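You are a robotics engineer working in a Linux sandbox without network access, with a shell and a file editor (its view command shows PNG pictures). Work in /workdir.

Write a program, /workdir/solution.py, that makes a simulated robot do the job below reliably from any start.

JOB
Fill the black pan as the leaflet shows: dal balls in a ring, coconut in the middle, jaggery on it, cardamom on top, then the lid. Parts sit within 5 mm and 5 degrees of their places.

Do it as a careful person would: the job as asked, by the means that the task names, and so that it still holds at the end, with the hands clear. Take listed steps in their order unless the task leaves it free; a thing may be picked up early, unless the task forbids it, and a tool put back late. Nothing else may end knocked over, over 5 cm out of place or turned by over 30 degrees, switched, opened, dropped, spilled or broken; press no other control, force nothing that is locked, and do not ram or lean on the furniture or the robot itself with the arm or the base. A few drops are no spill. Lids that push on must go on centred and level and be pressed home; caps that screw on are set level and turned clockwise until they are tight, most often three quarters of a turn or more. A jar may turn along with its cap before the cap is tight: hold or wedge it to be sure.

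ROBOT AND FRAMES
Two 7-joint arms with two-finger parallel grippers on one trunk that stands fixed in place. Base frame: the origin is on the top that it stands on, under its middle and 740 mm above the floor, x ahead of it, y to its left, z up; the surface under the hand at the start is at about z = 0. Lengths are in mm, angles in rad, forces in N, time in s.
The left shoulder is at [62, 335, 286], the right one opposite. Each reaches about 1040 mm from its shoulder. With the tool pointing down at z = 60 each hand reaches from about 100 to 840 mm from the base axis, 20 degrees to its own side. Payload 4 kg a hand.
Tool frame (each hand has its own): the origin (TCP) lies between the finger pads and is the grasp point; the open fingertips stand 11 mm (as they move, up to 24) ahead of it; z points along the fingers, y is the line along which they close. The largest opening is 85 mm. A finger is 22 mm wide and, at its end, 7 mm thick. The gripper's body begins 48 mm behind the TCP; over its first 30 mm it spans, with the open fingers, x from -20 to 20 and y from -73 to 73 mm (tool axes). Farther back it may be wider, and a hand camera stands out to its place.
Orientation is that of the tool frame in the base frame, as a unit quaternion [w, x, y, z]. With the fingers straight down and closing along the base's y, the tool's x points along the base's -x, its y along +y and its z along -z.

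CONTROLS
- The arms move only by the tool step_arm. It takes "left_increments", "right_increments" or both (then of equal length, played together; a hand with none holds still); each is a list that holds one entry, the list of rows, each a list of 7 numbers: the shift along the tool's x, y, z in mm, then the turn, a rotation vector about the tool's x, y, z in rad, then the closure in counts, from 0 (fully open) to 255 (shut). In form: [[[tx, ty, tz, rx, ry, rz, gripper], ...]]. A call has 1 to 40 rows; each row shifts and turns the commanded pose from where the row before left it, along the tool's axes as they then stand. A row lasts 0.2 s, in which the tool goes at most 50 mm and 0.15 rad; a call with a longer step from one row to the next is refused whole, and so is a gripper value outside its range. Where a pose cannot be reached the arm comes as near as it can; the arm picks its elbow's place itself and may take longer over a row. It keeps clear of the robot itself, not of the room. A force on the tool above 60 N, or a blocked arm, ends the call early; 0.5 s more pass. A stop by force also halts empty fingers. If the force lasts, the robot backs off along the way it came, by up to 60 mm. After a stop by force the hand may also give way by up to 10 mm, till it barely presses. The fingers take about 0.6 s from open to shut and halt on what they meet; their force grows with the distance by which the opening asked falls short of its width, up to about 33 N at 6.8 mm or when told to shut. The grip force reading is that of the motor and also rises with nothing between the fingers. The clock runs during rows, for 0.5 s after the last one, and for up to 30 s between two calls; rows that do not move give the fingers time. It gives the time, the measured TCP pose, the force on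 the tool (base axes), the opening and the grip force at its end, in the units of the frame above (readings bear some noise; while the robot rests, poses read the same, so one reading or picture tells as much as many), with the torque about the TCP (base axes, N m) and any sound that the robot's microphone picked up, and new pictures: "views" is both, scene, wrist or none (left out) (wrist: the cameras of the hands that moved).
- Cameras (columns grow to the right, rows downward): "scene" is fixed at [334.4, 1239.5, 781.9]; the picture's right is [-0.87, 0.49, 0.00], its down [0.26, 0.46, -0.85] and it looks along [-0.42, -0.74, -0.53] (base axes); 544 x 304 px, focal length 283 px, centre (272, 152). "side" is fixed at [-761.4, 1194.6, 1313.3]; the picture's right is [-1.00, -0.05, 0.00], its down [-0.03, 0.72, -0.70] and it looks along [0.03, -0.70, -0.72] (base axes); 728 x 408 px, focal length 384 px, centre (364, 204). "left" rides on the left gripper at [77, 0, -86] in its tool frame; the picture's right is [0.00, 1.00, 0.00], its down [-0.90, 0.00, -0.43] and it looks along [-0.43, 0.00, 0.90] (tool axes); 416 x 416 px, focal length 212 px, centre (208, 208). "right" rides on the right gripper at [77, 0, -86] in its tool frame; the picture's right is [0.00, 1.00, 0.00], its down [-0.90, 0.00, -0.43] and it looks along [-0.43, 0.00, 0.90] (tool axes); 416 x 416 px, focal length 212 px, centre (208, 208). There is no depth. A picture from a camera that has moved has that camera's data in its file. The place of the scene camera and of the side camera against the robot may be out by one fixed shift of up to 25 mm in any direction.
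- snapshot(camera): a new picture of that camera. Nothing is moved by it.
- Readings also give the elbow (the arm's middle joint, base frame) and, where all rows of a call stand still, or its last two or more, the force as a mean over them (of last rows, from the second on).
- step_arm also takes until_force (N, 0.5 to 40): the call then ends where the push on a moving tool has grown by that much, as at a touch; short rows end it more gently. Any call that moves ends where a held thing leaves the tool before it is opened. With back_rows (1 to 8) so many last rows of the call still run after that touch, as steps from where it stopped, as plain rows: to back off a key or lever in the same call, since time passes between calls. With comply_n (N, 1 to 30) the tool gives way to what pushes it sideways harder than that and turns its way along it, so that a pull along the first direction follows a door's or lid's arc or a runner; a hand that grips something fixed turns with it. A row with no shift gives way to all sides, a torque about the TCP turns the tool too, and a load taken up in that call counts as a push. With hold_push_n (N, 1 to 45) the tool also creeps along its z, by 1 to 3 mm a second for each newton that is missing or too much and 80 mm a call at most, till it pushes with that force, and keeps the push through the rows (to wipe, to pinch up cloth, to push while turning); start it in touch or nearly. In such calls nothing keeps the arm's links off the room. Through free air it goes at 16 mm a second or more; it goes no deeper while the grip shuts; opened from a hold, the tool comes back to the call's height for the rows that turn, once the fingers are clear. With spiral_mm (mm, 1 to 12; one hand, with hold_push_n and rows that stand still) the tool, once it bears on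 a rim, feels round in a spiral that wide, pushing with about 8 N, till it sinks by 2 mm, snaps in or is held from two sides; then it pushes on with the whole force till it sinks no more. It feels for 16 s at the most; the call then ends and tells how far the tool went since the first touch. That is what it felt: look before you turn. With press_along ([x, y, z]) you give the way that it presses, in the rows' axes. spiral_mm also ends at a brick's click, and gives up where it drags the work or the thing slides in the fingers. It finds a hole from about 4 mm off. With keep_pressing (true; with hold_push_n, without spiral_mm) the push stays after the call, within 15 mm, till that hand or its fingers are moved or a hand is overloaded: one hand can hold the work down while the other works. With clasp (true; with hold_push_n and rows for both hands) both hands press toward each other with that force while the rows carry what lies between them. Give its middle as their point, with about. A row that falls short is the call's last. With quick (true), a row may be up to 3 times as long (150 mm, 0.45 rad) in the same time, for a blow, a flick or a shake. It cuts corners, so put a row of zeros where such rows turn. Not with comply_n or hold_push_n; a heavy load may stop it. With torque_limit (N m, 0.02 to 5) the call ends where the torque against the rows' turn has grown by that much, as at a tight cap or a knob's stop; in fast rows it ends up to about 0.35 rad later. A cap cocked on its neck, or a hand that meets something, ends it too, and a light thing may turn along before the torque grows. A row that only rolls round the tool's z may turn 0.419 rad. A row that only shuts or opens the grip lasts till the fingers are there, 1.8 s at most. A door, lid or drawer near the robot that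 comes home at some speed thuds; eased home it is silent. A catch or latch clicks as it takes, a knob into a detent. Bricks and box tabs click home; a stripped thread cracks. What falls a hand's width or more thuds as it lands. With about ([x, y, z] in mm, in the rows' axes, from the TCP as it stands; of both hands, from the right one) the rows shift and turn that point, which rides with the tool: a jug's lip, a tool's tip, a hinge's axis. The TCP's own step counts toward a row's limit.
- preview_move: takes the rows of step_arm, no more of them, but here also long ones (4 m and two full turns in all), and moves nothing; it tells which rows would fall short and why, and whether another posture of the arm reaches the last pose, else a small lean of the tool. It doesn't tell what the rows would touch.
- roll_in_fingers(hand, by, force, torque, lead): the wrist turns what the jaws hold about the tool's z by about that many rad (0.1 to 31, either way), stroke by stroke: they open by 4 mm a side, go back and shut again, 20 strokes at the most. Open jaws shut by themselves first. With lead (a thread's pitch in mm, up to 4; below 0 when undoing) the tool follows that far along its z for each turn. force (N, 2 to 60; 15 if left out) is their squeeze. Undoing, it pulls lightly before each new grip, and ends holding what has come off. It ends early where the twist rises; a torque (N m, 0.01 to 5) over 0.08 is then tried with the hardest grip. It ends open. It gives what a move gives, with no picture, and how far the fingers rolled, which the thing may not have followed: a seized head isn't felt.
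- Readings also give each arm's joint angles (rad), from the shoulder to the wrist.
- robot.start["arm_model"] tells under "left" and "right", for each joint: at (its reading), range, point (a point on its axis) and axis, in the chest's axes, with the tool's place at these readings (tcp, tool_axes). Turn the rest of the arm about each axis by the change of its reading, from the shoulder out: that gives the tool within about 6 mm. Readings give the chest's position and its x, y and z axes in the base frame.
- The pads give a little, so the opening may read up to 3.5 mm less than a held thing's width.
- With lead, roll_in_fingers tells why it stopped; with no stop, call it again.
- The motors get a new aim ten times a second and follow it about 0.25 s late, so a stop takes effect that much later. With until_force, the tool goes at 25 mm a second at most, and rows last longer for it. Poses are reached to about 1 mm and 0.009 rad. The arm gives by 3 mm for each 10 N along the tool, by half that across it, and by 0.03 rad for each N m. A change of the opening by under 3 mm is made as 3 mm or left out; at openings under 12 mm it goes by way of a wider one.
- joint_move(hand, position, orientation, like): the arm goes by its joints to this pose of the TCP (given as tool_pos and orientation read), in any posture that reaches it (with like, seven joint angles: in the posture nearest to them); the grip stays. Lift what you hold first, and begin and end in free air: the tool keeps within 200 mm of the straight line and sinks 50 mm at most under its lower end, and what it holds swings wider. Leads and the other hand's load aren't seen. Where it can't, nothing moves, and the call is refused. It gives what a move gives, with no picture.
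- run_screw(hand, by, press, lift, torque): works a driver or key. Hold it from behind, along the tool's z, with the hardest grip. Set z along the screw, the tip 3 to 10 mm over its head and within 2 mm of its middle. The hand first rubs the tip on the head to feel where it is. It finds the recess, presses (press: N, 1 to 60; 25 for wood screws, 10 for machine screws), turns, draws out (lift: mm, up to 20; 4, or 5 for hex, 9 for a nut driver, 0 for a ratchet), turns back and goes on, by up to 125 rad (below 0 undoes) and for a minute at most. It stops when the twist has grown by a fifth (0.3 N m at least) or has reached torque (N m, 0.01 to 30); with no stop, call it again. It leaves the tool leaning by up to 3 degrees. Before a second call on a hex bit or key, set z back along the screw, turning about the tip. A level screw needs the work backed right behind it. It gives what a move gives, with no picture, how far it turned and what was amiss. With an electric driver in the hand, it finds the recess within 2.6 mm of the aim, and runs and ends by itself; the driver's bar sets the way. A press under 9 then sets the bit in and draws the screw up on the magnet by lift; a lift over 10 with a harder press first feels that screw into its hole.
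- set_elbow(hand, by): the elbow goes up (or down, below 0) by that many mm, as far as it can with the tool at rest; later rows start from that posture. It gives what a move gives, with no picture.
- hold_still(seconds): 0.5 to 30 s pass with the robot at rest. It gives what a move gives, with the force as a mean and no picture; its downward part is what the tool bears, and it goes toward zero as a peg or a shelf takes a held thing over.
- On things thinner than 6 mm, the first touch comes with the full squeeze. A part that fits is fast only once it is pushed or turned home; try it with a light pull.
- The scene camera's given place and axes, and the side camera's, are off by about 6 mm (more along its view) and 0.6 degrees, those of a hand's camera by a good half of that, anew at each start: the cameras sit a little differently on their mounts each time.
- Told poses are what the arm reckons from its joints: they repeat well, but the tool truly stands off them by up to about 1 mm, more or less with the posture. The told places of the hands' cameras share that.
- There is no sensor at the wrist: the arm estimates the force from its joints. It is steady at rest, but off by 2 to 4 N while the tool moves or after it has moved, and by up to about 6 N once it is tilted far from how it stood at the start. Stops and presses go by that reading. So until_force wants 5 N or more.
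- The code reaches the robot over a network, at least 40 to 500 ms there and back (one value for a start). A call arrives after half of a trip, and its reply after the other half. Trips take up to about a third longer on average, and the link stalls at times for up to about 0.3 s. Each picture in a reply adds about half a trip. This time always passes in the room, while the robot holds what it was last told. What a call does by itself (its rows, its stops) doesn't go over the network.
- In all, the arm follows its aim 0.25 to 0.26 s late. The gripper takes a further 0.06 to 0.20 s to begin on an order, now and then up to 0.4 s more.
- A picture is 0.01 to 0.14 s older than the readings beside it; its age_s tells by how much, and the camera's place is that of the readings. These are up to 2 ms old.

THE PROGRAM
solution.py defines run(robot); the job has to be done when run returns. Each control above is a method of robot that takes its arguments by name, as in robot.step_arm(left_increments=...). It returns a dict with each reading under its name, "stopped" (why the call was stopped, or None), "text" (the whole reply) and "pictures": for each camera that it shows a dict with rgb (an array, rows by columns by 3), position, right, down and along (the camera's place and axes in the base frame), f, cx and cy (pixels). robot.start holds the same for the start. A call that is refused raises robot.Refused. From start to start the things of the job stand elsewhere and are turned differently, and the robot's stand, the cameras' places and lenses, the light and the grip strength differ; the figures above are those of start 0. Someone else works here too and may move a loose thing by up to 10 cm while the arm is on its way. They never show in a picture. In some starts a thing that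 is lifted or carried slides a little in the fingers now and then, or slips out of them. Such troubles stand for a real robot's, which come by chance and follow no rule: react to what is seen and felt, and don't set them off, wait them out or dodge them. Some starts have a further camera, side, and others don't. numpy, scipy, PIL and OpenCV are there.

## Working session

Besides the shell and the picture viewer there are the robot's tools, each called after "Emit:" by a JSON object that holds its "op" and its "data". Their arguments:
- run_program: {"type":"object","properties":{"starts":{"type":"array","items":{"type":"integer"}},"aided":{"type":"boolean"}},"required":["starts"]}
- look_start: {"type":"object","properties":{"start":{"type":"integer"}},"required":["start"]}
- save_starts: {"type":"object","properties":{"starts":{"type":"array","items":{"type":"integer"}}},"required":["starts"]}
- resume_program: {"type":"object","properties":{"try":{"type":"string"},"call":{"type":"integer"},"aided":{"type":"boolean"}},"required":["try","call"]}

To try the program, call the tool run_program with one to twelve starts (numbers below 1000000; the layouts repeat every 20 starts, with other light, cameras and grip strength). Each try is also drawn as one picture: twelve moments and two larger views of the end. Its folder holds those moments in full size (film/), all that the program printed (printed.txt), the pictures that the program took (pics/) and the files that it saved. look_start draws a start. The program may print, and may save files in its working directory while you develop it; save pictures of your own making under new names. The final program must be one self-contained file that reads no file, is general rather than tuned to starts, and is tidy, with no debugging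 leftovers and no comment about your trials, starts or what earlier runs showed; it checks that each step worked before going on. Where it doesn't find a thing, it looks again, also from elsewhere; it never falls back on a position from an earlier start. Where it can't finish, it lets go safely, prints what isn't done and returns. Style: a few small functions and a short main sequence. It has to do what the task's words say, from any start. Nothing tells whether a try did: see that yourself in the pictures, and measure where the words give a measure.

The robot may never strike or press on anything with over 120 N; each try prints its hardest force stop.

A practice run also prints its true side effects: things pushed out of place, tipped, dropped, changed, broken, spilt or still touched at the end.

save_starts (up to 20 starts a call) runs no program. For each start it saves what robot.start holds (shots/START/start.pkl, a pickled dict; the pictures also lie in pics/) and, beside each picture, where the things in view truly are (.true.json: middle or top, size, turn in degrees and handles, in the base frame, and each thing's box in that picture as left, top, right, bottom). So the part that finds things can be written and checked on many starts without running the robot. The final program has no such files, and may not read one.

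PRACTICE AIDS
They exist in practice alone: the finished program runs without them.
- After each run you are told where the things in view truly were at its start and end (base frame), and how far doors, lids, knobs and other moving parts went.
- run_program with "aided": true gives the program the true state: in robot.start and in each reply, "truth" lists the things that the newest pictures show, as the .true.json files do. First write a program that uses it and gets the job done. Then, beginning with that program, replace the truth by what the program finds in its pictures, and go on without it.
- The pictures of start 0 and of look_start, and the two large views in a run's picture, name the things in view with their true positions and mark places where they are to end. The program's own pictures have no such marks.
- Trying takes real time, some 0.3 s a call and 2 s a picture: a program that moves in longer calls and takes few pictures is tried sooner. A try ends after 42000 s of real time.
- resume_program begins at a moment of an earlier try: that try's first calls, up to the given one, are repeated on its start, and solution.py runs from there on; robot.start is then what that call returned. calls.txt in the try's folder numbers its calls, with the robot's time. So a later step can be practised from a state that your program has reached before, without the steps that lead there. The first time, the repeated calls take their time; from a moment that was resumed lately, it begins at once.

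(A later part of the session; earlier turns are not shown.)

View /workdir/runs/047_start69/film.png

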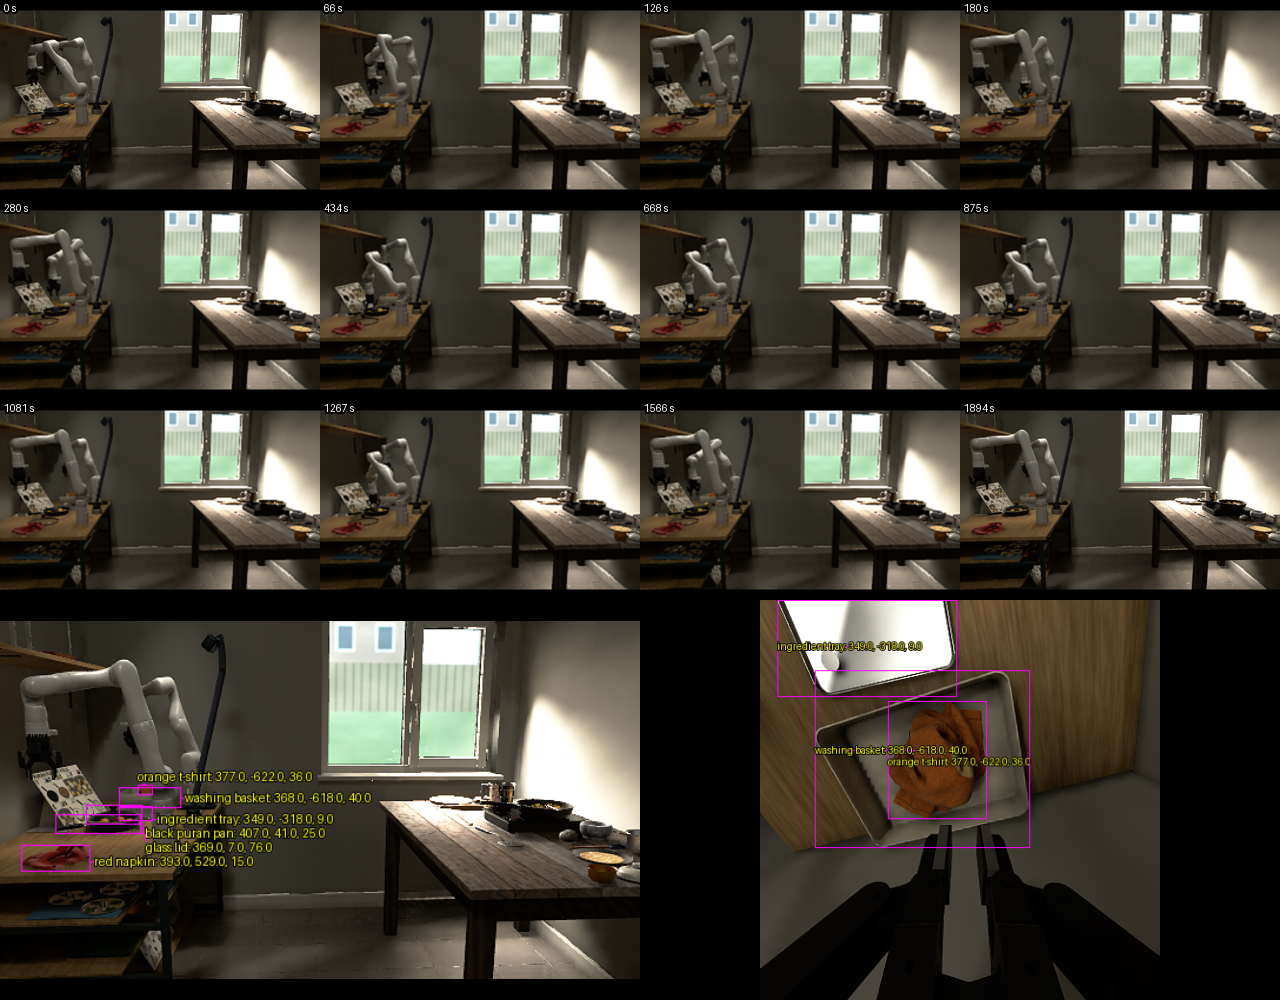

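```bash
cd /workdir; ls runs | tail -5; wc -l dev/core.py dev/podpart.py dev/lidpart.py dev/mainpart.py; cat dev/mk.sh; cat dev/tail_q.py; cat dev/resume.txt
```

```text
045_start98
046_start69
046_start83
046_start96
047_start69
  885 dev/core.py
  185 dev/podpart.py
   76 dev/lidpart.py
   47 dev/mainpart.py
 1193 total
#!/bin/bash
cd /workdir; cat dev/core.py dev/podpart.py dev/lidpart.py dev/mainpart.py "$@" > solution.py; python3 -m py_compile solution.py && wc -l solution.py


def dev_run(robot):
    left, right, table = find_state(robot)
    try: fill_and_cover(left, right, table)
    except Trouble as e: say('TROUBLE', str(e))
    for hand in (left, right): withdraw(hand)
045_start69/state197.pkl
```

```bash
cd /workdir; cat dev/core.py
```

```text
"""Fill the black pan: six dal balls in a ring, coconut, jaggery, cardamom, then the lid.

Everything is found with the hand cameras, which are first calibrated on the pan's rim.
Lengths are in mm and angles in rad, in the base frame.
"""
from collections import Counter
from itertools import chain, islice, product
from types import SimpleNamespace

import cv2
import numpy as np
from scipy.optimize import least_squares
from scipy.spatial.transform import Rotation

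rad, norm, PI = np.radians, np.linalg.norm, np.pi

# The leaflet's layout, about the pan's middle and from the direction of its handle.
RING_RADIUS, RING_TURN, POD_TURN = 69, rad(-15), rad(-45)
STEPS = ['ball'] * 6 + ['coconut', 'jaggery', 'cardamom', 'lid']

# Shapes are lists of (radius, height) rings.
PAN_RIM, PAN_FLOOR = [(114.7, 49.5)], 4.9
LID_RADIUS, LID_LYING, LID_SEATED, KNOB_GRIP = 120.5, 10.5, 53, 57.5  # the lid's place is the middle of its steel ring
TRAY_HALF, TRAY_FLOOR, TRAY_WALL, TRAY_STAND = np.array([120., 150.]), 4.2, 12.5, np.array([-74.5, -105])
POD_LENGTH, POD_WIDTH, POD_SEATED, POD_AHEAD, POD_RELEASE = 21, 9, 7.6, 20.5, 24.2
PARTS = {  # grip: the opening at which the pads press lightly; tips: their height over the part's base
    'ball': SimpleNamespace(width=45, height=33, grip=43.5, tips=3.8, shape=[
        (22.5 * np.cos(a), 16 + 16.5 * np.sin(a)) for a in np.linspace(-1, 1.3, 9)]),
    'coconut': SimpleNamespace(width=54, height=20, grip=50, tips=2.8, shape=[(26.5, 1), (26.5, 17)]),
    'jaggery': SimpleNamespace(width=42, height=22, grip=39.8, tips=2.5, shape=[(20.3, 1), (16.3, 21)]),
}
LONGEST_REACH = 715  # from the shoulder, with the fingers down
NEAR, NEAR_ENOUGH = 3.2, 4.4  # measured miss allowed for a part just set down, and for one that was accepted


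class Trouble(Exception):
    """A step cannot be finished."""


# ---------------------------------------------------------------- geometry

def rot(*vector):
    return Rotation.from_rotvec(vector).as_matrix()


def unit(angle):
    return np.stack([np.cos(angle), np.sin(angle)], -1)


def turned(xy, angle):
    return np.asarray(xy)[..., :2] @ rot(0, 0, angle)[:2, :2].T


def at(xy, z):
    xy = np.asarray(xy, float)[..., :2]
    return np.concatenate([xy, np.broadcast_to(z, xy.shape[:-1])[..., None]], -1)


def apart(a, b):
    return norm(np.asarray(a)[..., :2] - np.asarray(b)[..., :2], axis=-1)


def wrap(angle, middle=0., period=2 * PI):
    return (angle - middle + period / 2) % period - period / 2 + middle


def ramp(value, zero, one):
    return np.clip((value - zero) / (one - zero), 0, 1)


def grid(xs, ys):
    return np.stack(np.meshgrid(xs, ys, indexing='ij'), -1)


DOWN = np.diag([-1., 1, -1])
ROUND = unit(np.linspace(0, 2 * PI, 72, endpoint=False))
TABLE = grid(np.arange(100, 620, 2.), np.arange(-640, 680, 2.))


def frame(yaw, tilt=(0, 0)):
    """Tool axes: fingers down, tilted, then turned about the vertical."""
    return rot(0, 0, yaw) @ rot(*tilt, 0) @ DOWN


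def tilt_of(axes, yaw):
    return Rotation.from_matrix(rot(0, 0, -yaw) @ axes @ DOWN).as_rotvec()[:2]


def tip(opening):
    """How far the fingertips stand ahead of the TCP."""
    return 11 + (np.sqrt(57.15 ** 2 - (37.7 - (85 - opening) / 2) ** 2) - 43) * 13 / 14.1


# ---------------------------------------------------------------- the hands

class Hand:
    def __init__(self, robot, name):
        self.robot, self.name = robot, name
        self.side = 1 if name == 'left' else -1
        self.shoulder = np.array([60, 330 * self.side, 286.])
        self.home = np.array([430, 520 if name == 'left' else -440, 320.])
        self.opening, self.yaw, self.other = 85, 0, None
        self.mount, self.floor_colour = np.zeros(6), np.full(3, 70.)
        self.read(robot.start)

    def read(self, reply):
        self.pos = np.array(reply[self.name + '_tool_pos'], float)
        self.axes = Rotation.from_quat(np.roll(reply[self.name + '_orientation'], -1)).as_matrix()
        m = self.axes @ DOWN
        self.yaw = wrap(np.arctan2(m[1, 0] - m[0, 1], m[0, 0] + m[1, 1]), self.yaw)
        self.tilt = tilt_of(self.axes, self.yaw)
        self.crooked = abs(reply[self.name + '_joint angles'][2])
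        self.width = reply[self.name + '_grip_width']
        self.squeeze = reply[self.name + '_gripper_force']
        self.holding = self.squeeze > .25

    def bearing(self, pos):
        return np.arctan2(pos[1] - self.shoulder[1], pos[0] - self.shoulder[0])

    def twist(self, yaw, pos):
        """The last joint's angle, from one end of its range."""
        return self.side * (yaw - self.bearing(pos))

    def wound(self, yaw, pos, period=2 * PI):
        """The equivalent yaw that lies best within the last joint's range."""
        return wrap(yaw, self.bearing(pos) + self.side * (period / 2 + (rad(30) if period < 4 else 0)), period)

    def leaned(self, pos, axes):
        """The axes, leaned outward as far as needed to keep the wrist off the shoulder."""
        hinge = at(unit(self.bearing(pos) + PI / 2), 0)
        for angle in np.arange(0, .6, .01):
            leaned = rot(*hinge * angle) @ axes
            if norm(pos - 309.5 * leaned[:, 2] - self.shoulder) >= 254:
                break
        return leaned

    def play(self, rows, **stops):
        closure = round(float(np.clip(255 * (1 - self.opening / 85.3), 0, 255)))
        rows = [[*map(float, row), closure] for row in rows]
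        reply = self.robot.step_arm(**{self.name + '_increments': [rows]}, **stops)
        self.read(reply)
        return reply['stopped'] or ''

    def rows_to(self, pos, yaw, tilt, step):
        """Rows towards a pose; they stop short after some turning of the wrist, which swings the elbow."""
        start, end = np.r_[self.pos, self.yaw, self.tilt], np.r_[pos, yaw, tilt]
        count = int(max(norm((end - start)[:3]) / step, norm((end - start)[3:]) / .12)) + 1
        strain = norm(np.r_[self.twist(yaw, pos) - self.twist(self.yaw, self.pos), tilt - self.tilt])
        at_once = min(40, int(np.ceil(count * .55 / max(strain, .55))))
        here, axes = self.pos, self.axes
        for pose in np.linspace(start, end, count + 1)[1:at_once + 1]:
            turn = Rotation.from_matrix(axes.T @ self.leaned(pose[:3], frame(pose[3], pose[4:]))).as_rotvec()
            turn *= .148 / max(norm(turn), .148)
            yield np.r_[axes.T @ (pose[:3] - here), turn]
            here, axes, self.yaw = pose[:3], axes @ rot(*turn), pose[3]

    def move(self, pos, yaw=None, tilt=(0, 0), step=40, **stops):
        """Go straight to a pose, keeping the elbow up; tell whether the hand got there."""
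        yaw = self.yaw if yaw is None else yaw
        for _ in range(4 if stops else 14):
            if self.crooked > .35 and self.pos[2] > 80:
                self.read(self.robot.set_elbow(hand=self.name, by=200))
            before = self.pos, self.yaw
            stopped = self.play(self.rows_to(pos, yaw, tilt, step), **stops)
            if norm(self.pos - pos) < (1 if stopped else 2.5) and abs(self.yaw - yaw) < .1:
                return True
            if 'limit' in stopped or 'blocked' in stopped or norm(self.pos - before[0]) + 10 * abs(self.yaw - before[1]) < 1.5:
                break
        return False

    def shift(self, rise, step=20):
        return self.move(self.pos + [0, 0, rise], self.yaw, self.tilt, step)

    def lower(self, pos, force=6):
        """Go down slowly until there or touching; tell how much height is left."""
        self.move(pos, self.yaw, self.tilt, 5, until_force=force)
        return self.pos[2] - pos[2]

    def travel(self, pos, yaw, tilt=(0, 0)):
        """Rise, turn, cross over and come down."""
        twist = self.twist(yaw, pos)
        swivel = (abs(twist - self.twist(self.yaw, self.pos)) > .7 or self.crooked > .5) and norm(self.tilt) < .6
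        height = max(pos[2], min(self.pos[2], 160), 135 * swivel)
        if height > self.pos[2] + 10:
            self.shift(min(height - self.pos[2], 80), 40)
        if swivel:
            self.swivel(twist)
        arrived = self.move(at(pos, height), yaw, tilt)
        if arrived and height > pos[2] + 1:
            arrived = self.move(pos, yaw, tilt, 30)
        return arrived

    def swivel(self, twist):
        """Turn on the spot by the joints, into the posture with the elbow up: rows would swing the elbow out."""
        yaw = self.bearing(self.pos) + self.side * twist
        axes = self.leaned(self.pos, frame(yaw))
        wrist = self.pos - 309.5 * axes[:, 2] - self.shoulder
        reach = norm(wrist)
        upper = np.arccos(wrist[2] / reach) - np.arccos(min((421 ** 2 + reach ** 2 - 314 ** 2) / (842 * reach), 1))
        elbow = np.arccos(min((reach ** 2 - 421 ** 2 - 314 ** 2) / (2 * 421 * 314), 1))
        like = [-self.side * self.bearing(self.pos), upper, 0, elbow, 0, PI - upper - elbow, PI - twist]
        try:
            reply = self.robot.joint_move(hand=self.name, position=self.pos.tolist(), like=list(map(float, like)),
                                          orientation=np.roll(Rotation.from_matrix(axes).as_quat(), 1).tolist())
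        except self.robot.Refused:
            return
        self.yaw = yaw
        self.read(reply)

    def grip(self, opening):
        """Set the opening, and give the fingers time to settle."""
        self.opening = opening
        if self.play([np.zeros(6)] * 6):
            self.play([np.zeros(6)] * 6)

    def grips_with(self, squeeze):
        """Whether the grip has this force, and keeps most of it for a moment."""
        if self.squeeze < squeeze:
            return False
        self.play([np.zeros(6)] * 4)
        return self.squeeze > .8 * squeeze

    def loaded(self):
        """Whether something is held; the force reading flickers, so it is asked more than once."""
        for _ in range(2):
            if not self.holding:
                self.play([np.zeros(6)])
        return self.holding

    def look(self):
        return View(self.robot.snapshot(camera=self.name)['pictures'][self.name], self)

    def look_at(self, xy, height, yaw, back=50):
        """A picture with the camera this far back from being right over a point."""
        self.travel(at(xy, height) + frame(yaw) @ [back - 77, 0, 0], yaw)
        return self.look()

    def park(self):
        if norm(self.pos - self.home) > 10:
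            self.travel(self.home, self.bearing(self.home) + self.side * rad(70))


# ---------------------------------------------------------------- seeing

class View:
    """A hand camera's picture: its geometry, colour maps, and what the fingers hide."""

    def __init__(self, picture, hand):
        self.picture = picture
        self.middle = np.array([picture['cx'], picture['cy']]) - .5
        self.aim(hand.mount)
        self.rgb = cv2.GaussianBlur(picture['rgb'].astype(np.float32), (0, 0), .7)
        balanced = (self.rgb * hand.floor_colour[1] / hand.floor_colour).transpose(2, 0, 1)
        r, g, b = np.log(balanced + 4)
        red, yellow = r - g, g - b
        self.maps = {
            'light': g, 'dark': -(g + b) / 2, 'grey': ramp(r - b, .5, .2),
            'warm': (balanced[0] - balanced[2]) / 60,
            'ball': ramp(yellow, .6, 1) * ramp(red, .6, .48) * ramp(red, .08, .2),
            'coconut': ramp(r - b, .5, .2) * ramp(g - np.log(hand.floor_colour[1] + 4), .3, .6),
            'steel': ramp(r - b, .6, .15) * ramp(g - np.log(hand.floor_colour[1] + 4), -.9, -.2),
            'jaggery': ramp(red, .3, .55),
            'pod': ramp(yellow / 4 - red, .04, .24) * ramp(red, .2, .1)}
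        self.hidden = np.zeros(g.shape, np.uint8)
        self.hidden[278:] = 1
        for side in (-1, 1):
            finger = [(x, side * (hand.width / 2 + y), tip(hand.width) - z)
                      for x in (-12, 12) for y, z in ((-.5, 0), (8, 0), (-.5, 40), (22, 40))]
            pixels = self.project(hand.pos + finger @ hand.axes.T).astype(np.int32)
            cv2.fillConvexPoly(self.hidden, cv2.convexHull(pixels), 1)

    def aim(self, mount):
        axes = np.array([self.picture[key] for key in ('right', 'down', 'along')])
        self.pos, self.axes = self.picture['position'] + mount[:3] @ axes, rot(*mount[3:]) @ axes

    def project(self, points):
        seen = (points - self.pos) @ self.axes.T
        return seen[..., :2] / np.maximum(seen[..., 2:], 1) * self.picture['f'] + self.middle

    def on_plane(self, pixels, z):
        rays = at((pixels - self.middle) / self.picture['f'], 1) @ self.axes
        return self.pos + rays * (z - self.pos[2]) / rays[..., 2:]

    def sample(self, name, points):
        """A map's values at a grid of points, NaN where they are not seen."""
        image = np.where(self.hidden, np.nan, self.maps[name]).astype(np.float32)
        return cv2.remap(image, self.project(points).astype(np.float32), None, cv2.INTER_LINEAR, borderValue=np.nan)


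def filtered(plan, kernel):
    return cv2.filter2D(np.nan_to_num(plan).astype(np.float32), -1, kernel, borderType=cv2.BORDER_CONSTANT)


def offsets(reach):
    span = 2. * np.arange(-(reach // 2), reach // 2 + 1)
    return grid(span, span)


def band(plan, inner, outer):
    """Mean of a top view of the table between two radii round each point."""
    radius = norm(offsets(outer), axis=-1)
    kernel = 1. * (radius >= inner) * (radius <= outer)
    seen = filtered(np.isfinite(plan), kernel)
    return filtered(plan, kernel) / np.where(seen > .35 * kernel.sum(), seen, np.nan)


def ring_score(plan, radius):
    """How well edges of either sign run round each point at this radius."""
    slope = np.nan_to_num(np.gradient(plan, axis=0) + 1j * np.gradient(plan, axis=1))
    field = slope ** 2 / (abs(slope) ** 2 + .015 ** 2)
    around = offsets(radius + 4) @ [1, 1j]
    kernel = ramp(abs(abs(around) - radius), 3, 0)
    kernel = kernel / kernel.sum() * np.exp(2j * np.angle(around))
    return filtered(field.real, kernel.real) + filtered(field.imag, kernel.imag)


def peaks(score, least, spacing):
    score = np.nan_to_num(score)
    while score.max() > least:
        xy = TABLE[np.unravel_index(score.argmax(), score.shape)]
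        yield xy
        score[apart(TABLE, xy) < spacing] = 0


def edges(view, name, points, normals, reach, either=False):
    """Offset along each normal to a map's steepest fall, and the height of that fall."""
    steps = np.linspace(-reach, reach, 41)
    profile = view.sample(name, points[:, None] + at(normals, 0)[:, None] * steps[:, None])
    span = max(1, round(14 / reach))
    fall = profile[:, :-2 * span] - profile[:, 2 * span:]
    whole = np.isfinite(fall).all(1)
    fall = np.nan_to_num(abs(fall) if either else fall)
    best = fall.max(1, keepdims=True)
    close = abs(np.arange(fall.shape[1]) - fall.argmax(1)[:, None]) <= 2 * span
    weight = np.maximum(fall - .7 * best, 0) * close + 1e-9
    return weight @ steps[span:-span] / weight.sum(1), best[:, 0] * whole


def robust_solve(rows, values, weight):
    share = weight
    for _ in range(8):
        change = np.linalg.solve(rows.T * share @ rows + 1e-3 * np.eye(rows.shape[1]), rows.T * share @ values)
< truncated lines 343-578 >
...5, 38])
    span = np.minimum(opening / 2 + np.interp(-z, [0, 12, 37, 50, 88], [7, 8, 20, 31, 50]), 73)
    camera = np.max([abs(x - 77) - 25, abs(y) - 25, z + 80], 0)
    return min(np.max([abs(x) - depth, abs(y) - span, z], 0).min(), camera.min())


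def best_yaw(hand, table, tips, opening, besides, tilt=None, extra=lambda yaw: 0):
    """The yaw that leaves the fingers room, keeps them level and turns the wrist least."""
    points = obstacles(table, besides)

    def cost(yaw):
        axes = hand.leaned(tips + [0, 0, 20], frame(yaw)) if tilt is None else frame(yaw, tilt)
        gap = min(room(points, tips, axes, opening), 8)
        return 20 * abs(axes[2, 1]) + abs(hand.twist(yaw, tips) - rad(70)) - gap + extra(yaw)
    return min(hand.bearing(tips) + hand.side * rad(np.arange(25, 336, 10)), key=cost)


# ---------------------------------------------------------------- looking about

def locate_pan(hand, table):
    for xy in (table.pan, (400, -120), (400, 200), (300, 50)):
        fit = find_pan(hand.look_at(xy, 280, hand.wound(rad(-45), xy, PI)))
        if fit:
            table.pan = fit.pos[:2]
            return
    raise Trouble('the pan was not found')


def solve_mount(views, pan):
    """The camera's offset on its mount that makes all views agree on the rim, if there is one.

    The clearest views are used first; the rim is then sought afresh with the camera so corrected.
    """
    radius, height = PAN_RIM[0]
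    best = np.r_[np.zeros(6), pan, radius]

    def misfit(x):
        for view in views:
            view.aim(x[:6])
        gaps = [apart(view.on_plane(rim, height), x[6:8]) - x[8] for view, rim in rims]
        return np.concatenate(gaps + [x[:3] / 3, x[3:6] / .006, [(x[8] - radius) / .7]])
    for least in (.6, .35, .25):
        fits = map(find_pan, views)
        rims = [(view, view.project(fit.points)) for view, fit in zip(views, fits) if fit and fit.quality > least]
        best = least_squares(misfit, best, loss='soft_l1', f_scale=.5, x_scale='jac').x
        worst = np.percentile(abs(misfit(best)), 90)
    return best[:6] if len(rims) == len(views) and worst < 1.2 and norm(best[:3]) < 25 else None


def calibrate(hand, table):
    """Find the camera's true place from four views of the rim, and its colour cast from the pan's floor."""
    for attempt in range(4):
        locate_pan(hand, table)
        views = [hand.look_at(table.pan, height + 15 * attempt, hand.bearing(table.pan) + hand.side * rad(turn), back)
                 for turn, height, back in ((270, 200, 50), (200, 110, 40), (110, 200, 50), (35, 110, 40))]
        mount = solve_mount(views, table.pan)
        if mount is not None:
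            floor = views[0].project(at(table.pan + offsets(50), PAN_FLOOR)).astype(int)
            hand.mount, hand.floor_colour = mount, views[0].rgb[floor[..., 1], floor[..., 0]].mean((0, 1))
            return
    raise Trouble(f'the {hand.name} camera could not be calibrated')


def inspect_pan(hand, table):
    """Look into the pan from above and measure where it and its handle are."""
    for attempt in range(5):
        view = hand.look_at(table.pan, 190, hand.wound(table.handle - rad(80), table.pan, PI))
        fit = find_pan(view)
        if not fit:
            locate_pan(hand, table)
            continue
        moved, table.pan = apart(fit.pos, table.pan), fit.pos[:2]
        handle = find_handle(view, table.pan)
        table.handle = table.handle + rad(70) if handle is None else handle
        if handle is not None and moved < 25:
            return view
    raise Trouble('the pan and its handle were not seen clearly')


def survey_pan(hand, table):
    """Note what stands upright in the pan and what lies there toppled."""
    view = inspect_pan(hand, table)
    table.in_pan = [(kind, pos) for kind in PARTS for pos in find_parts(view, kind, table)
                    if 20 * (kind != 'ball') <= apart(pos, table.pan) < 110]
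    for step, name, reaches in ((6, 'light', (14, 7, 3)), (7, 'jaggery', (14, 7, 4))):
        kind, place = STEPS[step], place_of(table, step)
        fit = fit_round(view, name, place, PARTS[kind].shape[step == 6:], reaches)
        if fit.quality > .45 and abs(fit.grown) < 3.5 and apart(fit.pos, place) < 20:
            table.in_pan.append((kind, fit_part(view, kind, fit.pos).pos if step == 7 else fit.pos))
    missing = [kind for kind in PARTS if sum(k == kind for k, _ in table.in_pan) < min(table.taken[kind], STEPS.count(kind))]
    strays = [(kind, find_stray(view, kind, table, apart(TABLE, table.pan) < 106)) for kind in missing]
    table.strays = [(kind, xy) for kind, xy in strays if xy is not None]
    table.pod = find_pod(view, table)


def miss(table, step):
    """How far this step's part is from its place."""
    return min([apart(pos, place_of(table, step)) for kind, pos in table.in_pan if kind == STEPS[step]], default=np.inf)


def tray_views(hand, table):
    """Views of the tray and the table round it, each from another place."""
    for shift, height, turn in (((10, 0), 240, 45), ((0, -50), 200, 100), ((0, 70), 240, 200), ((-90, 60), 280, 290)):
        xy = table.tray.pos + shift
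        view = hand.look_at(xy, height, hand.bearing(xy) + hand.side * rad(turn), 70)
        table.tray = find_tray(view) or table.tray
        table.loose = [(kind, pos) for kind in PARTS for pos in find_parts(view, kind, table)
                       if apart(pos, table.pan) > 120]
        table.pod = find_pod(view, table)
        yield view


def locate_tray(hand, table):
    for shift in ((0, -300), (0, -420), (60, -200), (-80, -300)):
        xy = table.pan + shift
        table.tray = find_tray(hand.look_at(xy, 280, hand.bearing(xy) + hand.side * rad(45), 70))
        if table.tray:
            next(tray_views(hand, table))
            table.undisturbed = [pos for _, pos in table.loose]
            return
    raise Trouble('the tray was not found')


# ---------------------------------------------------------------- the round parts

def grasp(hand, pos, widths, squeeze=2.):
    """Go down round a thing, close to one width after another until it is felt, and lift it.

    The food is soft and the jaws may drive right to the width asked, so the widths creep up on it.
    Small changes of the opening are not obeyed, so each one is reached from a wider one.
    """
    opening = hand.opening
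    if hand.lower(pos) < 2.5:
        for width in widths:
            hand.grip(width)
            if hand.grips_with(squeeze) or width == widths[-1]:
                break
            hand.grip(min(width + 10, opening))
    hand.move(at(hand.pos, max(pos[2] + 40, 92)), hand.yaw, hand.tilt, 20)
    if hand.opening < opening and hand.loaded():
        return True
    hand.grip(opening)
    return False


def pick(hand, table, kind, base, slips=0):
    """Look closely and take an upright part gently, after slips more firmly and another way; tell whether it came."""
    part = PARTS[kind]
    hand.opening = part.width + (9 if apart(base, table.pan) < 120 else 14)
    yaw = best_yaw(hand, table, base + [0, 0, part.tips], hand.opening, base,
                   extra=lambda yaw: min(slips, 2) * np.cos(2 * (yaw + slips)))
    axes = hand.leaned(base + [0, 0, 25], frame(yaw))
    to_tcp = [0, 0, part.tips + 11 * abs(axes[2, 0]) / 2] - axes[:, 2] * tip(part.grip)
    if not hand.travel(base + to_tcp + [0, 0, 58], yaw, tilt_of(axes, yaw)):
        return False
    fit = fit_part(hand.look(), kind, base)
    if fit.quality < .3 or apart(fit.pos, base) > 8:
        return False
    table.undisturbed = [pos for pos in table.undisturbed if apart(pos, base) > 12]
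    table.loose = [(other, pos) for other, pos in table.loose if apart(pos, base) > 12]
    hand.move(fit.pos + to_tcp + [0, 0, 50], yaw, hand.tilt)
    return grasp(hand, fit.pos + to_tcp, part.grip - np.arange(0, 4, 1 / 3), min(1.3 + .4 * slips, 2.5))


def free_spot(table):
    """A place on the tray that both hands reach, as clear of parts as can be."""
    spots = from_tray(table, np.array([(x, y) for y in (108, 70, 35, 0) for x in (40, 0, -35, 80)]))
    return max(spots, key=lambda xy: min([apart(xy, pos) for _, pos in table.loose] + [70]))


def set_aside(hand, table, height, yaw=None):
    """Lay what is held on the tray, letting go with the TCP at this height over its floor."""
    spot = free_spot(table)
    hand.travel(at(spot, 110), hand.bearing(spot) + hand.side * rad(120) if yaw is None else hand.wound(yaw, spot))
    hand.lower(at(spot, TRAY_FLOOR + height))
    hand.grip(hand.width + 8)
    hand.shift(70)
    return at(spot, TRAY_FLOOR)


def tip_over(left, table, source, middle, height, pitch):
    """Pitch what is held, camera side up, and let it go on the tray; `middle` is in the tool's axes.

    The hand points away from its shoulder for this, so that the elbow stays up, and pitches as far as there is room.
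    """
    points, plans = obstacles(table, source), []
    for angle, x, y in product(np.arange(pitch, 0, -.1), (40, 0, 70, -40), range(-85, 96, 20)):
        spot = from_tray(table, (x, y))
        axes = frame(left.bearing(spot) + PI, (0, angle))
        target = at(spot, TRAY_FLOOR + height) - axes @ middle
        gap = min(room(points, target + axes[:, 2] * tip(left.width), axes, left.width + 9), apart(points, spot).min() - 35)
        plans.append((max(5 - gap, 0) - 10 * angle, len(plans), target, left.bearing(spot) + PI, angle))
    *_, target, yaw, pitch = min(plans)
    above = at(free_spot(table), 135)
    left.travel(above, yaw)
    if left.move(at(target, 125), yaw, (0, pitch)):
        left.lower(target)
    left.grip(left.width + 9)
    left.shift(80)
    left.move(above, yaw)


def set_upright(right, table, kind, xy, least_tilt=0):
    """Study a part from four sides; if it is tilted this much, move it to the tray and turn it towards upright."""
    part, floor, left = PARTS[kind], floor_at(table, xy), right.other
    views = [right.look_at(xy, 120, right.bearing(xy) - rad(turn), 110) for turn in (45, 135, 225, 315)]
    lying = fit_toppled(views, kind, xy, floor)
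    if lying is None or lying.tilt < least_tilt:
        return False
    hand = left if lying.tilt > rad(40) and apart(xy, left.shoulder) < LONGEST_REACH else right
    hand.other.park()
    tips = at(lying.pos, max(lying.pos[2] - 10, floor + part.tips))
    hand.opening = part.width + 10
    yaw = best_yaw(hand, table, tips, hand.opening, tips,
                   extra=lambda yaw: min(25 * np.sin(lying.tilt) * abs(wrap(yaw - lying.towards - PI)), 10))
    hand.travel(at(tips, 110), yaw)
    if grasp(hand, tips + [0, 0, tip(part.grip)], np.arange(part.width, part.height - 3, -.5)):
        ahead = tip(part.grip) - (lying.pos[2] - tips[2])
        swing = rad(41) if kind == 'ball' and lying.tilt > rad(118) else min(lying.tilt, rad(64))  # from rest to rest
        tilt = lying.tilt - swing * (hand is left)
        height = max(radius * np.sin(tilt) + (part.height / 2 - z) * np.cos(tilt) for radius, z in part.shape) + 1
        if hand is left:
            tip_over(left, table, tips, [0, 0, ahead], height, swing)
        else:
            set_aside(right, table, ahead + height)
    left.park()
    return True


def undisturbed(table, pos):
    """Whether a part stands where it first stood or was set down, and so has not fallen."""
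    return any(apart(pos, known) < 6 for known in table.undisturbed)


def choose_part(hand, table, step):
    """The part for this step: one that stands astray in the pan, else one from the tray."""
    kind, place = STEPS[step], place_of(table, step)
    taken = np.array([place_of(table, other) for other in range(6) if other != step])
    astray = [pos for k, pos in table.in_pan if k == kind and apart(taken, pos).min() > 15]
    if astray:
        return min(astray, key=lambda pos: apart(pos, place))
    for view in tray_views(hand, table):
        found = [pos for k, pos in table.loose if k == kind]
        if found:
            return max(found, key=lambda pos: (undisturbed(table, pos), pos[1])) if kind == 'ball' else found[0]
        off_tray = (abs(on_tray(table, TABLE)) > TRAY_HALF + 10).any(-1)
        region = within_work(table) & (TABLE[..., 1] < table.pan[1]) & (off_tray | (kind != 'coconut'))
        xy = find_stray(view, kind, table, region)
        if xy is not None:
            set_upright(hand, table, kind, xy)
            break
    return None


def pan_stands_still(hand, table):
    """Look past what is held; if the pan has been moved, note its new place."""
    fit = find_pan(hand.look())
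    if not fit or apart(fit.pos, table.pan) < 4:
        return True
    table.in_pan = [(kind, pos + at(fit.pos[:2] - table.pan, 0)) for kind, pos in table.in_pan]
    table.pan = fit.pos[:2]
    return False


def put(hand, table, step, source):
    """Carry the held part low to its place and set it down."""
    part, tilt, lean = PARTS[STEPS[step]], hand.tilt, abs(hand.axes[2, 0])
    for _ in range(3):
        tips = place_of(table, step) + [0, 0, part.tips + 11 * lean / 2 + .6]
        yaw = best_yaw(hand, table, tips, part.width + 6, source, tilt)
        target = tips - frame(yaw, tilt)[:, 2] * tip(part.grip)
        hand.travel(at(target, max(hand.pos[2], target[2] + 40)), yaw, tilt)
        if pan_stands_still(hand, table):
            break
    if hand.loaded() and hand.lower(target) > 12:
        hand.move(at(hand.pos, 115), hand.yaw, hand.tilt, 20)
        return set_aside(hand, table, tip(part.grip) + part.tips + 2)
    table.undisturbed += [tips] * hand.holding
    hand.grip(part.width + 6)
    hand.move(at(hand.pos, 115), hand.yaw, hand.tilt, 20)


def fill(hand, table):
    """Put in balls, coconut and jaggery, checking all of them after each one."""
    tries, slips, step, stuck = [0] * 8, [0] * 8, None, False
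    while True:
        survey_pan(hand, table)
        step = next((other for other in range(8)
                     if miss(table, other) > (NEAR if other == step and tries[step] < 3 else NEAR_ENOUGH)), None)
        if step is None:
            return
        table.step, kind = step, STEPS[step]
        tries[step] += 1
        if tries[step] > 20:
            raise Trouble(f'the {kind} could not be brought to its place')
        if table.strays and tries[step] % 3 and set_upright(hand, table, *table.strays[0]):
            continue
        base = choose_part(hand, table, step)
        if base is None:
            continue
        fallen = kind != 'coconut' and base[2] < 10 and not undisturbed(table, base)
        if (stuck or fallen) and set_upright(hand, table, kind, base[:2], 0 if stuck else rad(18)):
            stuck = False
        elif pick(hand, table, kind, base, slips[step]):
            table.taken[kind], stuck = table.taken[kind] + 1, False
            put(hand, table, step, base)
        else:
            slips[step], stuck = slips[step] + 1, slips[step] > 0
```

```bash
cd /workdir; sed -n 340,582p dev/core.py
```

```text
    share = weight
    for _ in range(8):
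        change = np.linalg.solve(rows.T * share @ rows + 1e-3 * np.eye(rows.shape[1]), rows.T * share @ values)
        share = weight / (1 + (values - rows @ change) ** 2)
    return change, share


def fit_round(view, name, base, shape, reaches, least=.1, either=False):
    """Fit the outline of an upright round thing, starting from where its base is thought to be."""
    base, grown = np.array(base, float), 0
    radii, heights = np.array(shape, float).T
    for reach in reaches:
        outermost = (((ROUND @ (base - view.pos)[:2])[:, None] + radii) / (view.pos[2] - base[2] - heights)).argmax(1)
        points = base + at(ROUND * (radii[outermost, None] + grown), heights[outermost])
        offset, strength = edges(view, name, points, ROUND, reach, either)
        change, share = robust_solve(np.r_[at(ROUND, 1), [[0, 0, 1]]], np.r_[offset, -grown], np.r_[strength > least, 3.])
        base[:2] += change[:2]
        grown += change[2]
    found = points + at(ROUND * offset[:, None], 0)
    return SimpleNamespace(pos=base, grown=grown, quality=share[:-1].mean(), points=found[share[:-1] > .3])


def find_pan(view):
    plan = view.sample('dark', at(TABLE, PAN_RIM[0][1]))
    for xy in peaks(band(plan, 98, 108) - band(plan, 118, 128), .4, 100):
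        fit = fit_round(view, 'dark', at(xy, 0), PAN_RIM, (16, 9, 6, 4))
        if fit.quality > .25:
            return fit


def find_handle(view, pan):
    """Direction of the pan's handle: a dark bar with lighter table on both sides."""
    angles, radii = rad(np.arange(360.)), np.arange(155, 250, 6.)[:, None]
    beside = [view.sample('dark', at(pan[:2] + unit(angles) * radii[..., None] + unit(angles + PI / 2) * side, 42))
              for side in (-5, 5, -19, 19)]
    score = np.nansum(np.minimum(*beside[:2]) - np.maximum(*beside[2:]), 0) / len(radii)
    angle = angles[score.argmax()]
    (left, sharp_left), (right, sharp_right) = (
        edges(view, 'dark', at(pan[:2] + unit(angle) * radii + normal * 12, 42), normal + 0 * radii, 7)
        for normal in (unit(angle + PI / 2), unit(angle - PI / 2)))
    good = np.minimum(sharp_left, sharp_right) > .1
    if score.max() > .45 and good.sum() > 5:
        return angle + np.median(((left - right) / 2 / radii[:, 0])[good])


def find_tray(view):
    plan, scores = view.sample('grey', at(TABLE, 12)) - .5, {}
    for yaw in rad(np.arange(-18, 19, 6)):
        outside = (abs(turned(offsets(200), -yaw)) - TRAY_HALF).max(-1)
        inner, outer = 1. * (abs(outside + 13) < 9), 1. * (abs(outside - 12) < 8)
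        scores[yaw] = filtered(plan, (inner - outer) / inner.sum())
    yaw = max(scores, key=lambda key: scores[key].max())
    xy = next(peaks(scores[yaw], .45, 100), None)
    if xy is None:
        return None
    sides = np.repeat(unit(np.arange(4) * PI / 2), 15, 0)
    border = (sides + np.tile(np.linspace(-.8, .8, 15), 4)[:, None] * sides[:, ::-1]) * TRAY_HALF
    for reach in (14, 7, 5):
        normals, points = turned(sides, yaw), turned(border, yaw)
        offset, strength = edges(view, 'grey', at(xy + points, 12), normals, reach)
        lever = (turned(points, PI / 2) * normals).sum(1) / 100
        change, share = robust_solve(np.c_[normals, lever, np.ones(60)], offset, 1. * (strength > .08))
        xy, yaw = xy + change[:2], yaw + change[2] / 100
    return SimpleNamespace(pos=xy, yaw=yaw) if share.mean() > .35 else None


def fit_part(view, kind, base):
    if kind == 'coconut':
        return fit_round(view, 'light', base, PARTS[kind].shape[1:], (4, 3, 2.5), .03, either=True)
    rough = fit_round(view, kind, base, PARTS[kind].shape, (7, 5))
    fine = fit_round(view, 'warm', rough.pos, PARTS[kind].shape, (3.5, 3.5), .04)
    return fine if rough.quality > .3 and fine.quality > .4 else rough


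def find_parts(view, kind, table):
    """Where parts of a kind stand, the clearest first."""
    points = at(TABLE, TRAY_FLOOR + 17)
    if kind == 'coconut':
        score = ring_score(view.sample('light', points), 26) * band(view.sample('grey', points), 0, 22)
    else:
        plan = view.sample(kind, points)
        score = band(plan, 0, 16) - band(plan, 28, 34)
    fits = [fit_part(view, kind, at(xy, floor_at(table, xy))) for xy in peaks(score * within_work(table), .45, 35)]
    least = .6 if kind == 'coconut' else .4
    return [fit.pos for fit in sorted(fits, key=lambda fit: -fit.quality) if fit.quality > least and abs(fit.grown) < 4]


def find_stray(view, kind, table, region):
    """A patch of a part's colour that no upright part accounts for."""
    score = band(view.sample(kind, at(TABLE, 25)), 0, 8) * region
    for other, pos in table.loose + table.in_pan:
        score[apart(TABLE, pos) < 36 * (other == kind)] = 0
    return next(peaks(score, .8, 40), None)


def is_smooth(views, top):
    """Whether a ball is smooth round this point, as it is on its flat base and nowhere else."""
    around = grid(*[np.arange(-12, 12.1, .5)] * 2)
    patch = np.nan_to_num(np.mean([view.sample('light', top + at(around, 0)) for view in views], 0))
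    inside = norm(around, axis=-1) < 9
    light, plane = cv2.GaussianBlur(patch, (0, 0), 1.6)[inside], at(around[inside], 1)
    return np.std(light - plane @ np.linalg.lstsq(plane, light, rcond=None)[0]) < .037


def fit_toppled(views, kind, xy, floor):
    """Middle and upward axis of a part that lies anyhow, from its outlines in several views."""
    part, outlines = PARTS[kind], []
    cloud = np.concatenate([at(ROUND * radius, z - part.height / 2) for radius, z in part.shape])
    for view in views:
        mask = cv2.morphologyEx(((view.maps[kind] > .5) > view.hidden).astype(np.uint8), cv2.MORPH_OPEN, np.ones((7, 7)))
        count, labels, _, middles = cv2.connectedComponentsWithStats(mask)
        if count > 1:
            nearest = 1 + apart(middles[1:], view.project(at(xy, 25))).argmin()
            outlines.append((view, (np.argwhere(labels == nearest)[:, ::-1] @ ROUND.T).max(0)))
    if len(outlines) < 2:
        return None

    def misfit(x):
        points = x[:3] + cloud @ rot(*x[3:], 0).T
        gaps = [(view.project(points) @ ROUND.T).max(0) - outline for view, outline in outlines]
        return np.concatenate(gaps + [np.full(8, points[:, 2].min() - floor - 1)])
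    best = min((least_squares(misfit, np.r_[xy, 25, tilt * direction], loss='cauchy', x_scale=[1, 1, 1, .05, .05], max_nfev=30)
                for tilt in (.4, 1.5, 2.8) for direction in ROUND[::18]), key=lambda fit: fit.cost)
    axis = rot(*best.x[3:], 0)[:, 2]
    if kind != 'jaggery':
        axis = axis * np.sign(axis[2])
    if kind == 'ball' and (axis[2] < .9 or is_smooth(views, at(best.x, floor + part.height))):
        axis = -axis  # a ball that comes to rest on a slant has its base uppermost
    if apart(best.x, xy) < 30 and np.median(abs(best.fun)) < 2.5:
        return SimpleNamespace(pos=best.x[:3], tilt=np.arccos(axis[2]), towards=np.arctan2(axis[1], axis[0]))


def fit_pod(view, xy, floor):
    """The cardamom's middle and the direction of its long axis, from its green patch."""
    around = grid(*[np.arange(-22, 22.1, .4)] * 2)
    green = np.nan_to_num(view.sample('pod', at(xy[:2] + around, floor + 4)))
    count, labels, stats, _ = cv2.connectedComponentsWithStats((green > .3).astype(np.uint8))
    if count < 2:
        return None
    weight = green * (labels == 1 + stats[1:, cv2.CC_STAT_AREA].argmax())
    middle = (around * weight[..., None]).sum((0, 1)) / weight.sum()
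    moment = (((around - middle) @ [1, 1j]) ** 2 * weight).sum()
    if 35 < weight.sum() * .4 ** 2 < 260:
        return SimpleNamespace(pos=at(xy[:2] + middle, floor), axis=np.angle(moment) / 2)


def find_pod(view, table):
    plan = view.sample('pod', at(TABLE, TRAY_FLOOR + 4))
    for xy in peaks((band(plan, 0, 4) - band(plan, 14, 20)) * within_work(table), .3, 30):
        pod = fit_pod(view, xy, floor_at(table, xy))
        if pod:
            return pod


def fit_lid(views, pos, tilt=(0, 0), reaches=(9, 5, 4), tilt_slack=.08):
    """Fit the middle and the tilt of the lid to the outer edge of its steel ring; a slight tilt counts as none."""
    start = pose = np.r_[pos, tilt]

    def ring(radius=LID_RADIUS):
        return pose[:3] + at(ROUND * radius, 0) @ rot(*pose[3:], 0).T

    def misfit(x):
        normal = rot(*x[3:], 0)[:, 2]
        points = [eye + rays * ((x[:3] - eye) @ normal / (rays @ normal))[:, None] for eye, rays in seen]
        return np.r_[norm(np.concatenate(points) - x[:3], axis=1) - LID_RADIUS, (x - start)[2:] / [8, tilt_slack, tilt_slack]]
    limits = np.r_[np.full(3, np.inf), 6 * tilt_slack, 6 * tilt_slack]
    for reach in reaches:
        seen = []
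        for view in views:
            offset, strength = edges(view, 'steel', ring(), ROUND, reach)
            seen.append((view.pos, (ring() + at(ROUND * offset[:, None], 0) - view.pos)[strength > .2]))
        pose = least_squares(misfit, pose, bounds=(-limits, limits), loss='cauchy', f_scale=reach / 5, x_scale='jac').x
    if norm(pose[3:]) < rad(4.5) and tilt_slack > 1e-4:
        return fit_lid(views, pose[:3], reaches=reaches[-1:], tilt_slack=1e-4)
    steel = np.array([view.sample('steel', ring(112)[None]) for view in views])
    quality = (abs(misfit(pose)[:-3]) < 1.5).sum() / len(ROUND) / len(views) * ((steel > .5).sum() > 2 * (steel < .5).sum())
    return SimpleNamespace(pos=pose[:3], tilt=pose[3:].round(2), quality=quality)


def find_lid(views):
    """The lid, whether it lies on the table, leans on the pan or covers it."""
    fits = []
    for z in (LID_LYING, 32, LID_SEATED):
        plans = [view.sample('steel', at(TABLE, z)) for view in views]
        score = sum(band(plan, 108, 119) - band(plan, 124, 132) / 2 - band(plan, 94, 102) / 2 for plan in plans) / len(views)
        fits += [fit_lid(views, at(xy, z), reaches=(18, 10, 5, 4)) for xy in islice(peaks(score, .12, 25), 2)]
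    return max((fit for fit in fits if fit.quality > .4), key=lambda fit: fit.quality, default=None)


# ---------------------------------------------------------------- what is known of the table

def on_tray(table, xy):
    return turned(np.asarray(xy)[..., :2] - table.tray.pos, -table.tray.yaw)


def from_tray(table, xy):
    return table.tray.pos + turned(xy, table.tray.yaw)


def within_work(table):
    """Where parts are looked for: not on the leaflet behind the work, nor in what stands beside the tray."""
    x, y = np.moveaxis(on_tray(table, TABLE), -1, 0)
    return (x < TRAY_HALF[0] + 45) & (y > -TRAY_HALF[1] - 30) | (apart(TABLE, table.pan) < 120)


def floor_at(table, xy):
    if apart(xy, table.pan) < PAN_RIM[0][0]:
        return PAN_FLOOR
    return TRAY_FLOOR if (abs(on_tray(table, xy)) < TRAY_HALF).all() else 0.


def place_of(table, step):
    """Where the base of this step's part belongs."""
    if step < 6:
        return at(table.pan + RING_RADIUS * unit(table.handle + RING_TURN + step * PI / 3), PAN_FLOOR)
    return at(table.pan, PAN_FLOOR + sum(PARTS[kind].height for kind in STEPS[6:step]))


def obstacles(table, besides):
    """Points on the tops of all that the hand must miss, leaving out the part at `besides`."""
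    line = np.linspace(-1, 1, 120)[:, None]
    frame_line = np.concatenate([side + line * side[::-1] for side in unit(np.arange(4) * PI / 2)])
    points = [at(from_tray(table, frame_line * (TRAY_HALF - inset)), TRAY_WALL) for inset in (0, 4.5)]
    points.append(at(from_tray(table, TRAY_STAND + 14.5 * ROUND), 17))
    points += [at(from_tray(table, line * [150, 0] - [0, TRAY_HALF[1] + gap]), z) for gap, z in ((37, 80), (65, 115))]
    points += [at(table.pan + radius * ROUND, z) for radius, z in ((100, 8), (107, 28), (114, 50), (118, 50))]
    points.append(at(table.pan + unit(table.handle) * (195 + 75 * line), 55))
    for kind, pos in table.loose + table.in_pan:
        if apart(pos, besides) > 12:
            points += [pos + at(ROUND * radius, z + 3) for radius, z in PARTS[kind].shape[::2]]
    if table.pod and apart(table.pod.pos, besides) > 12:
        points.append(table.pod.pos + at(ROUND * POD_LENGTH / 2, POD_WIDTH))
    return np.concatenate(points)


def room(points, tips, axes, opening):
    """The least gap between the hand, with its fingertips at `tips`, and the points."""
    x, y, z = ((points - tips) @ axes).T
    depth = np.interp(-z, [35, 36, 84, 85], [11, 19.5, 19.5, 38])
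    span = np.minimum(opening / 2 + np.interp(-z, [0, 12, 37, 50, 88], [7, 8, 20, 31, 50]), 73)
    camera = np.max([abs(x - 77) - 25, abs(y) - 25, z + 80], 0)
    return min(np.max([abs(x) - depth, abs(y) - span, z], 0).min(), camera.min())
```

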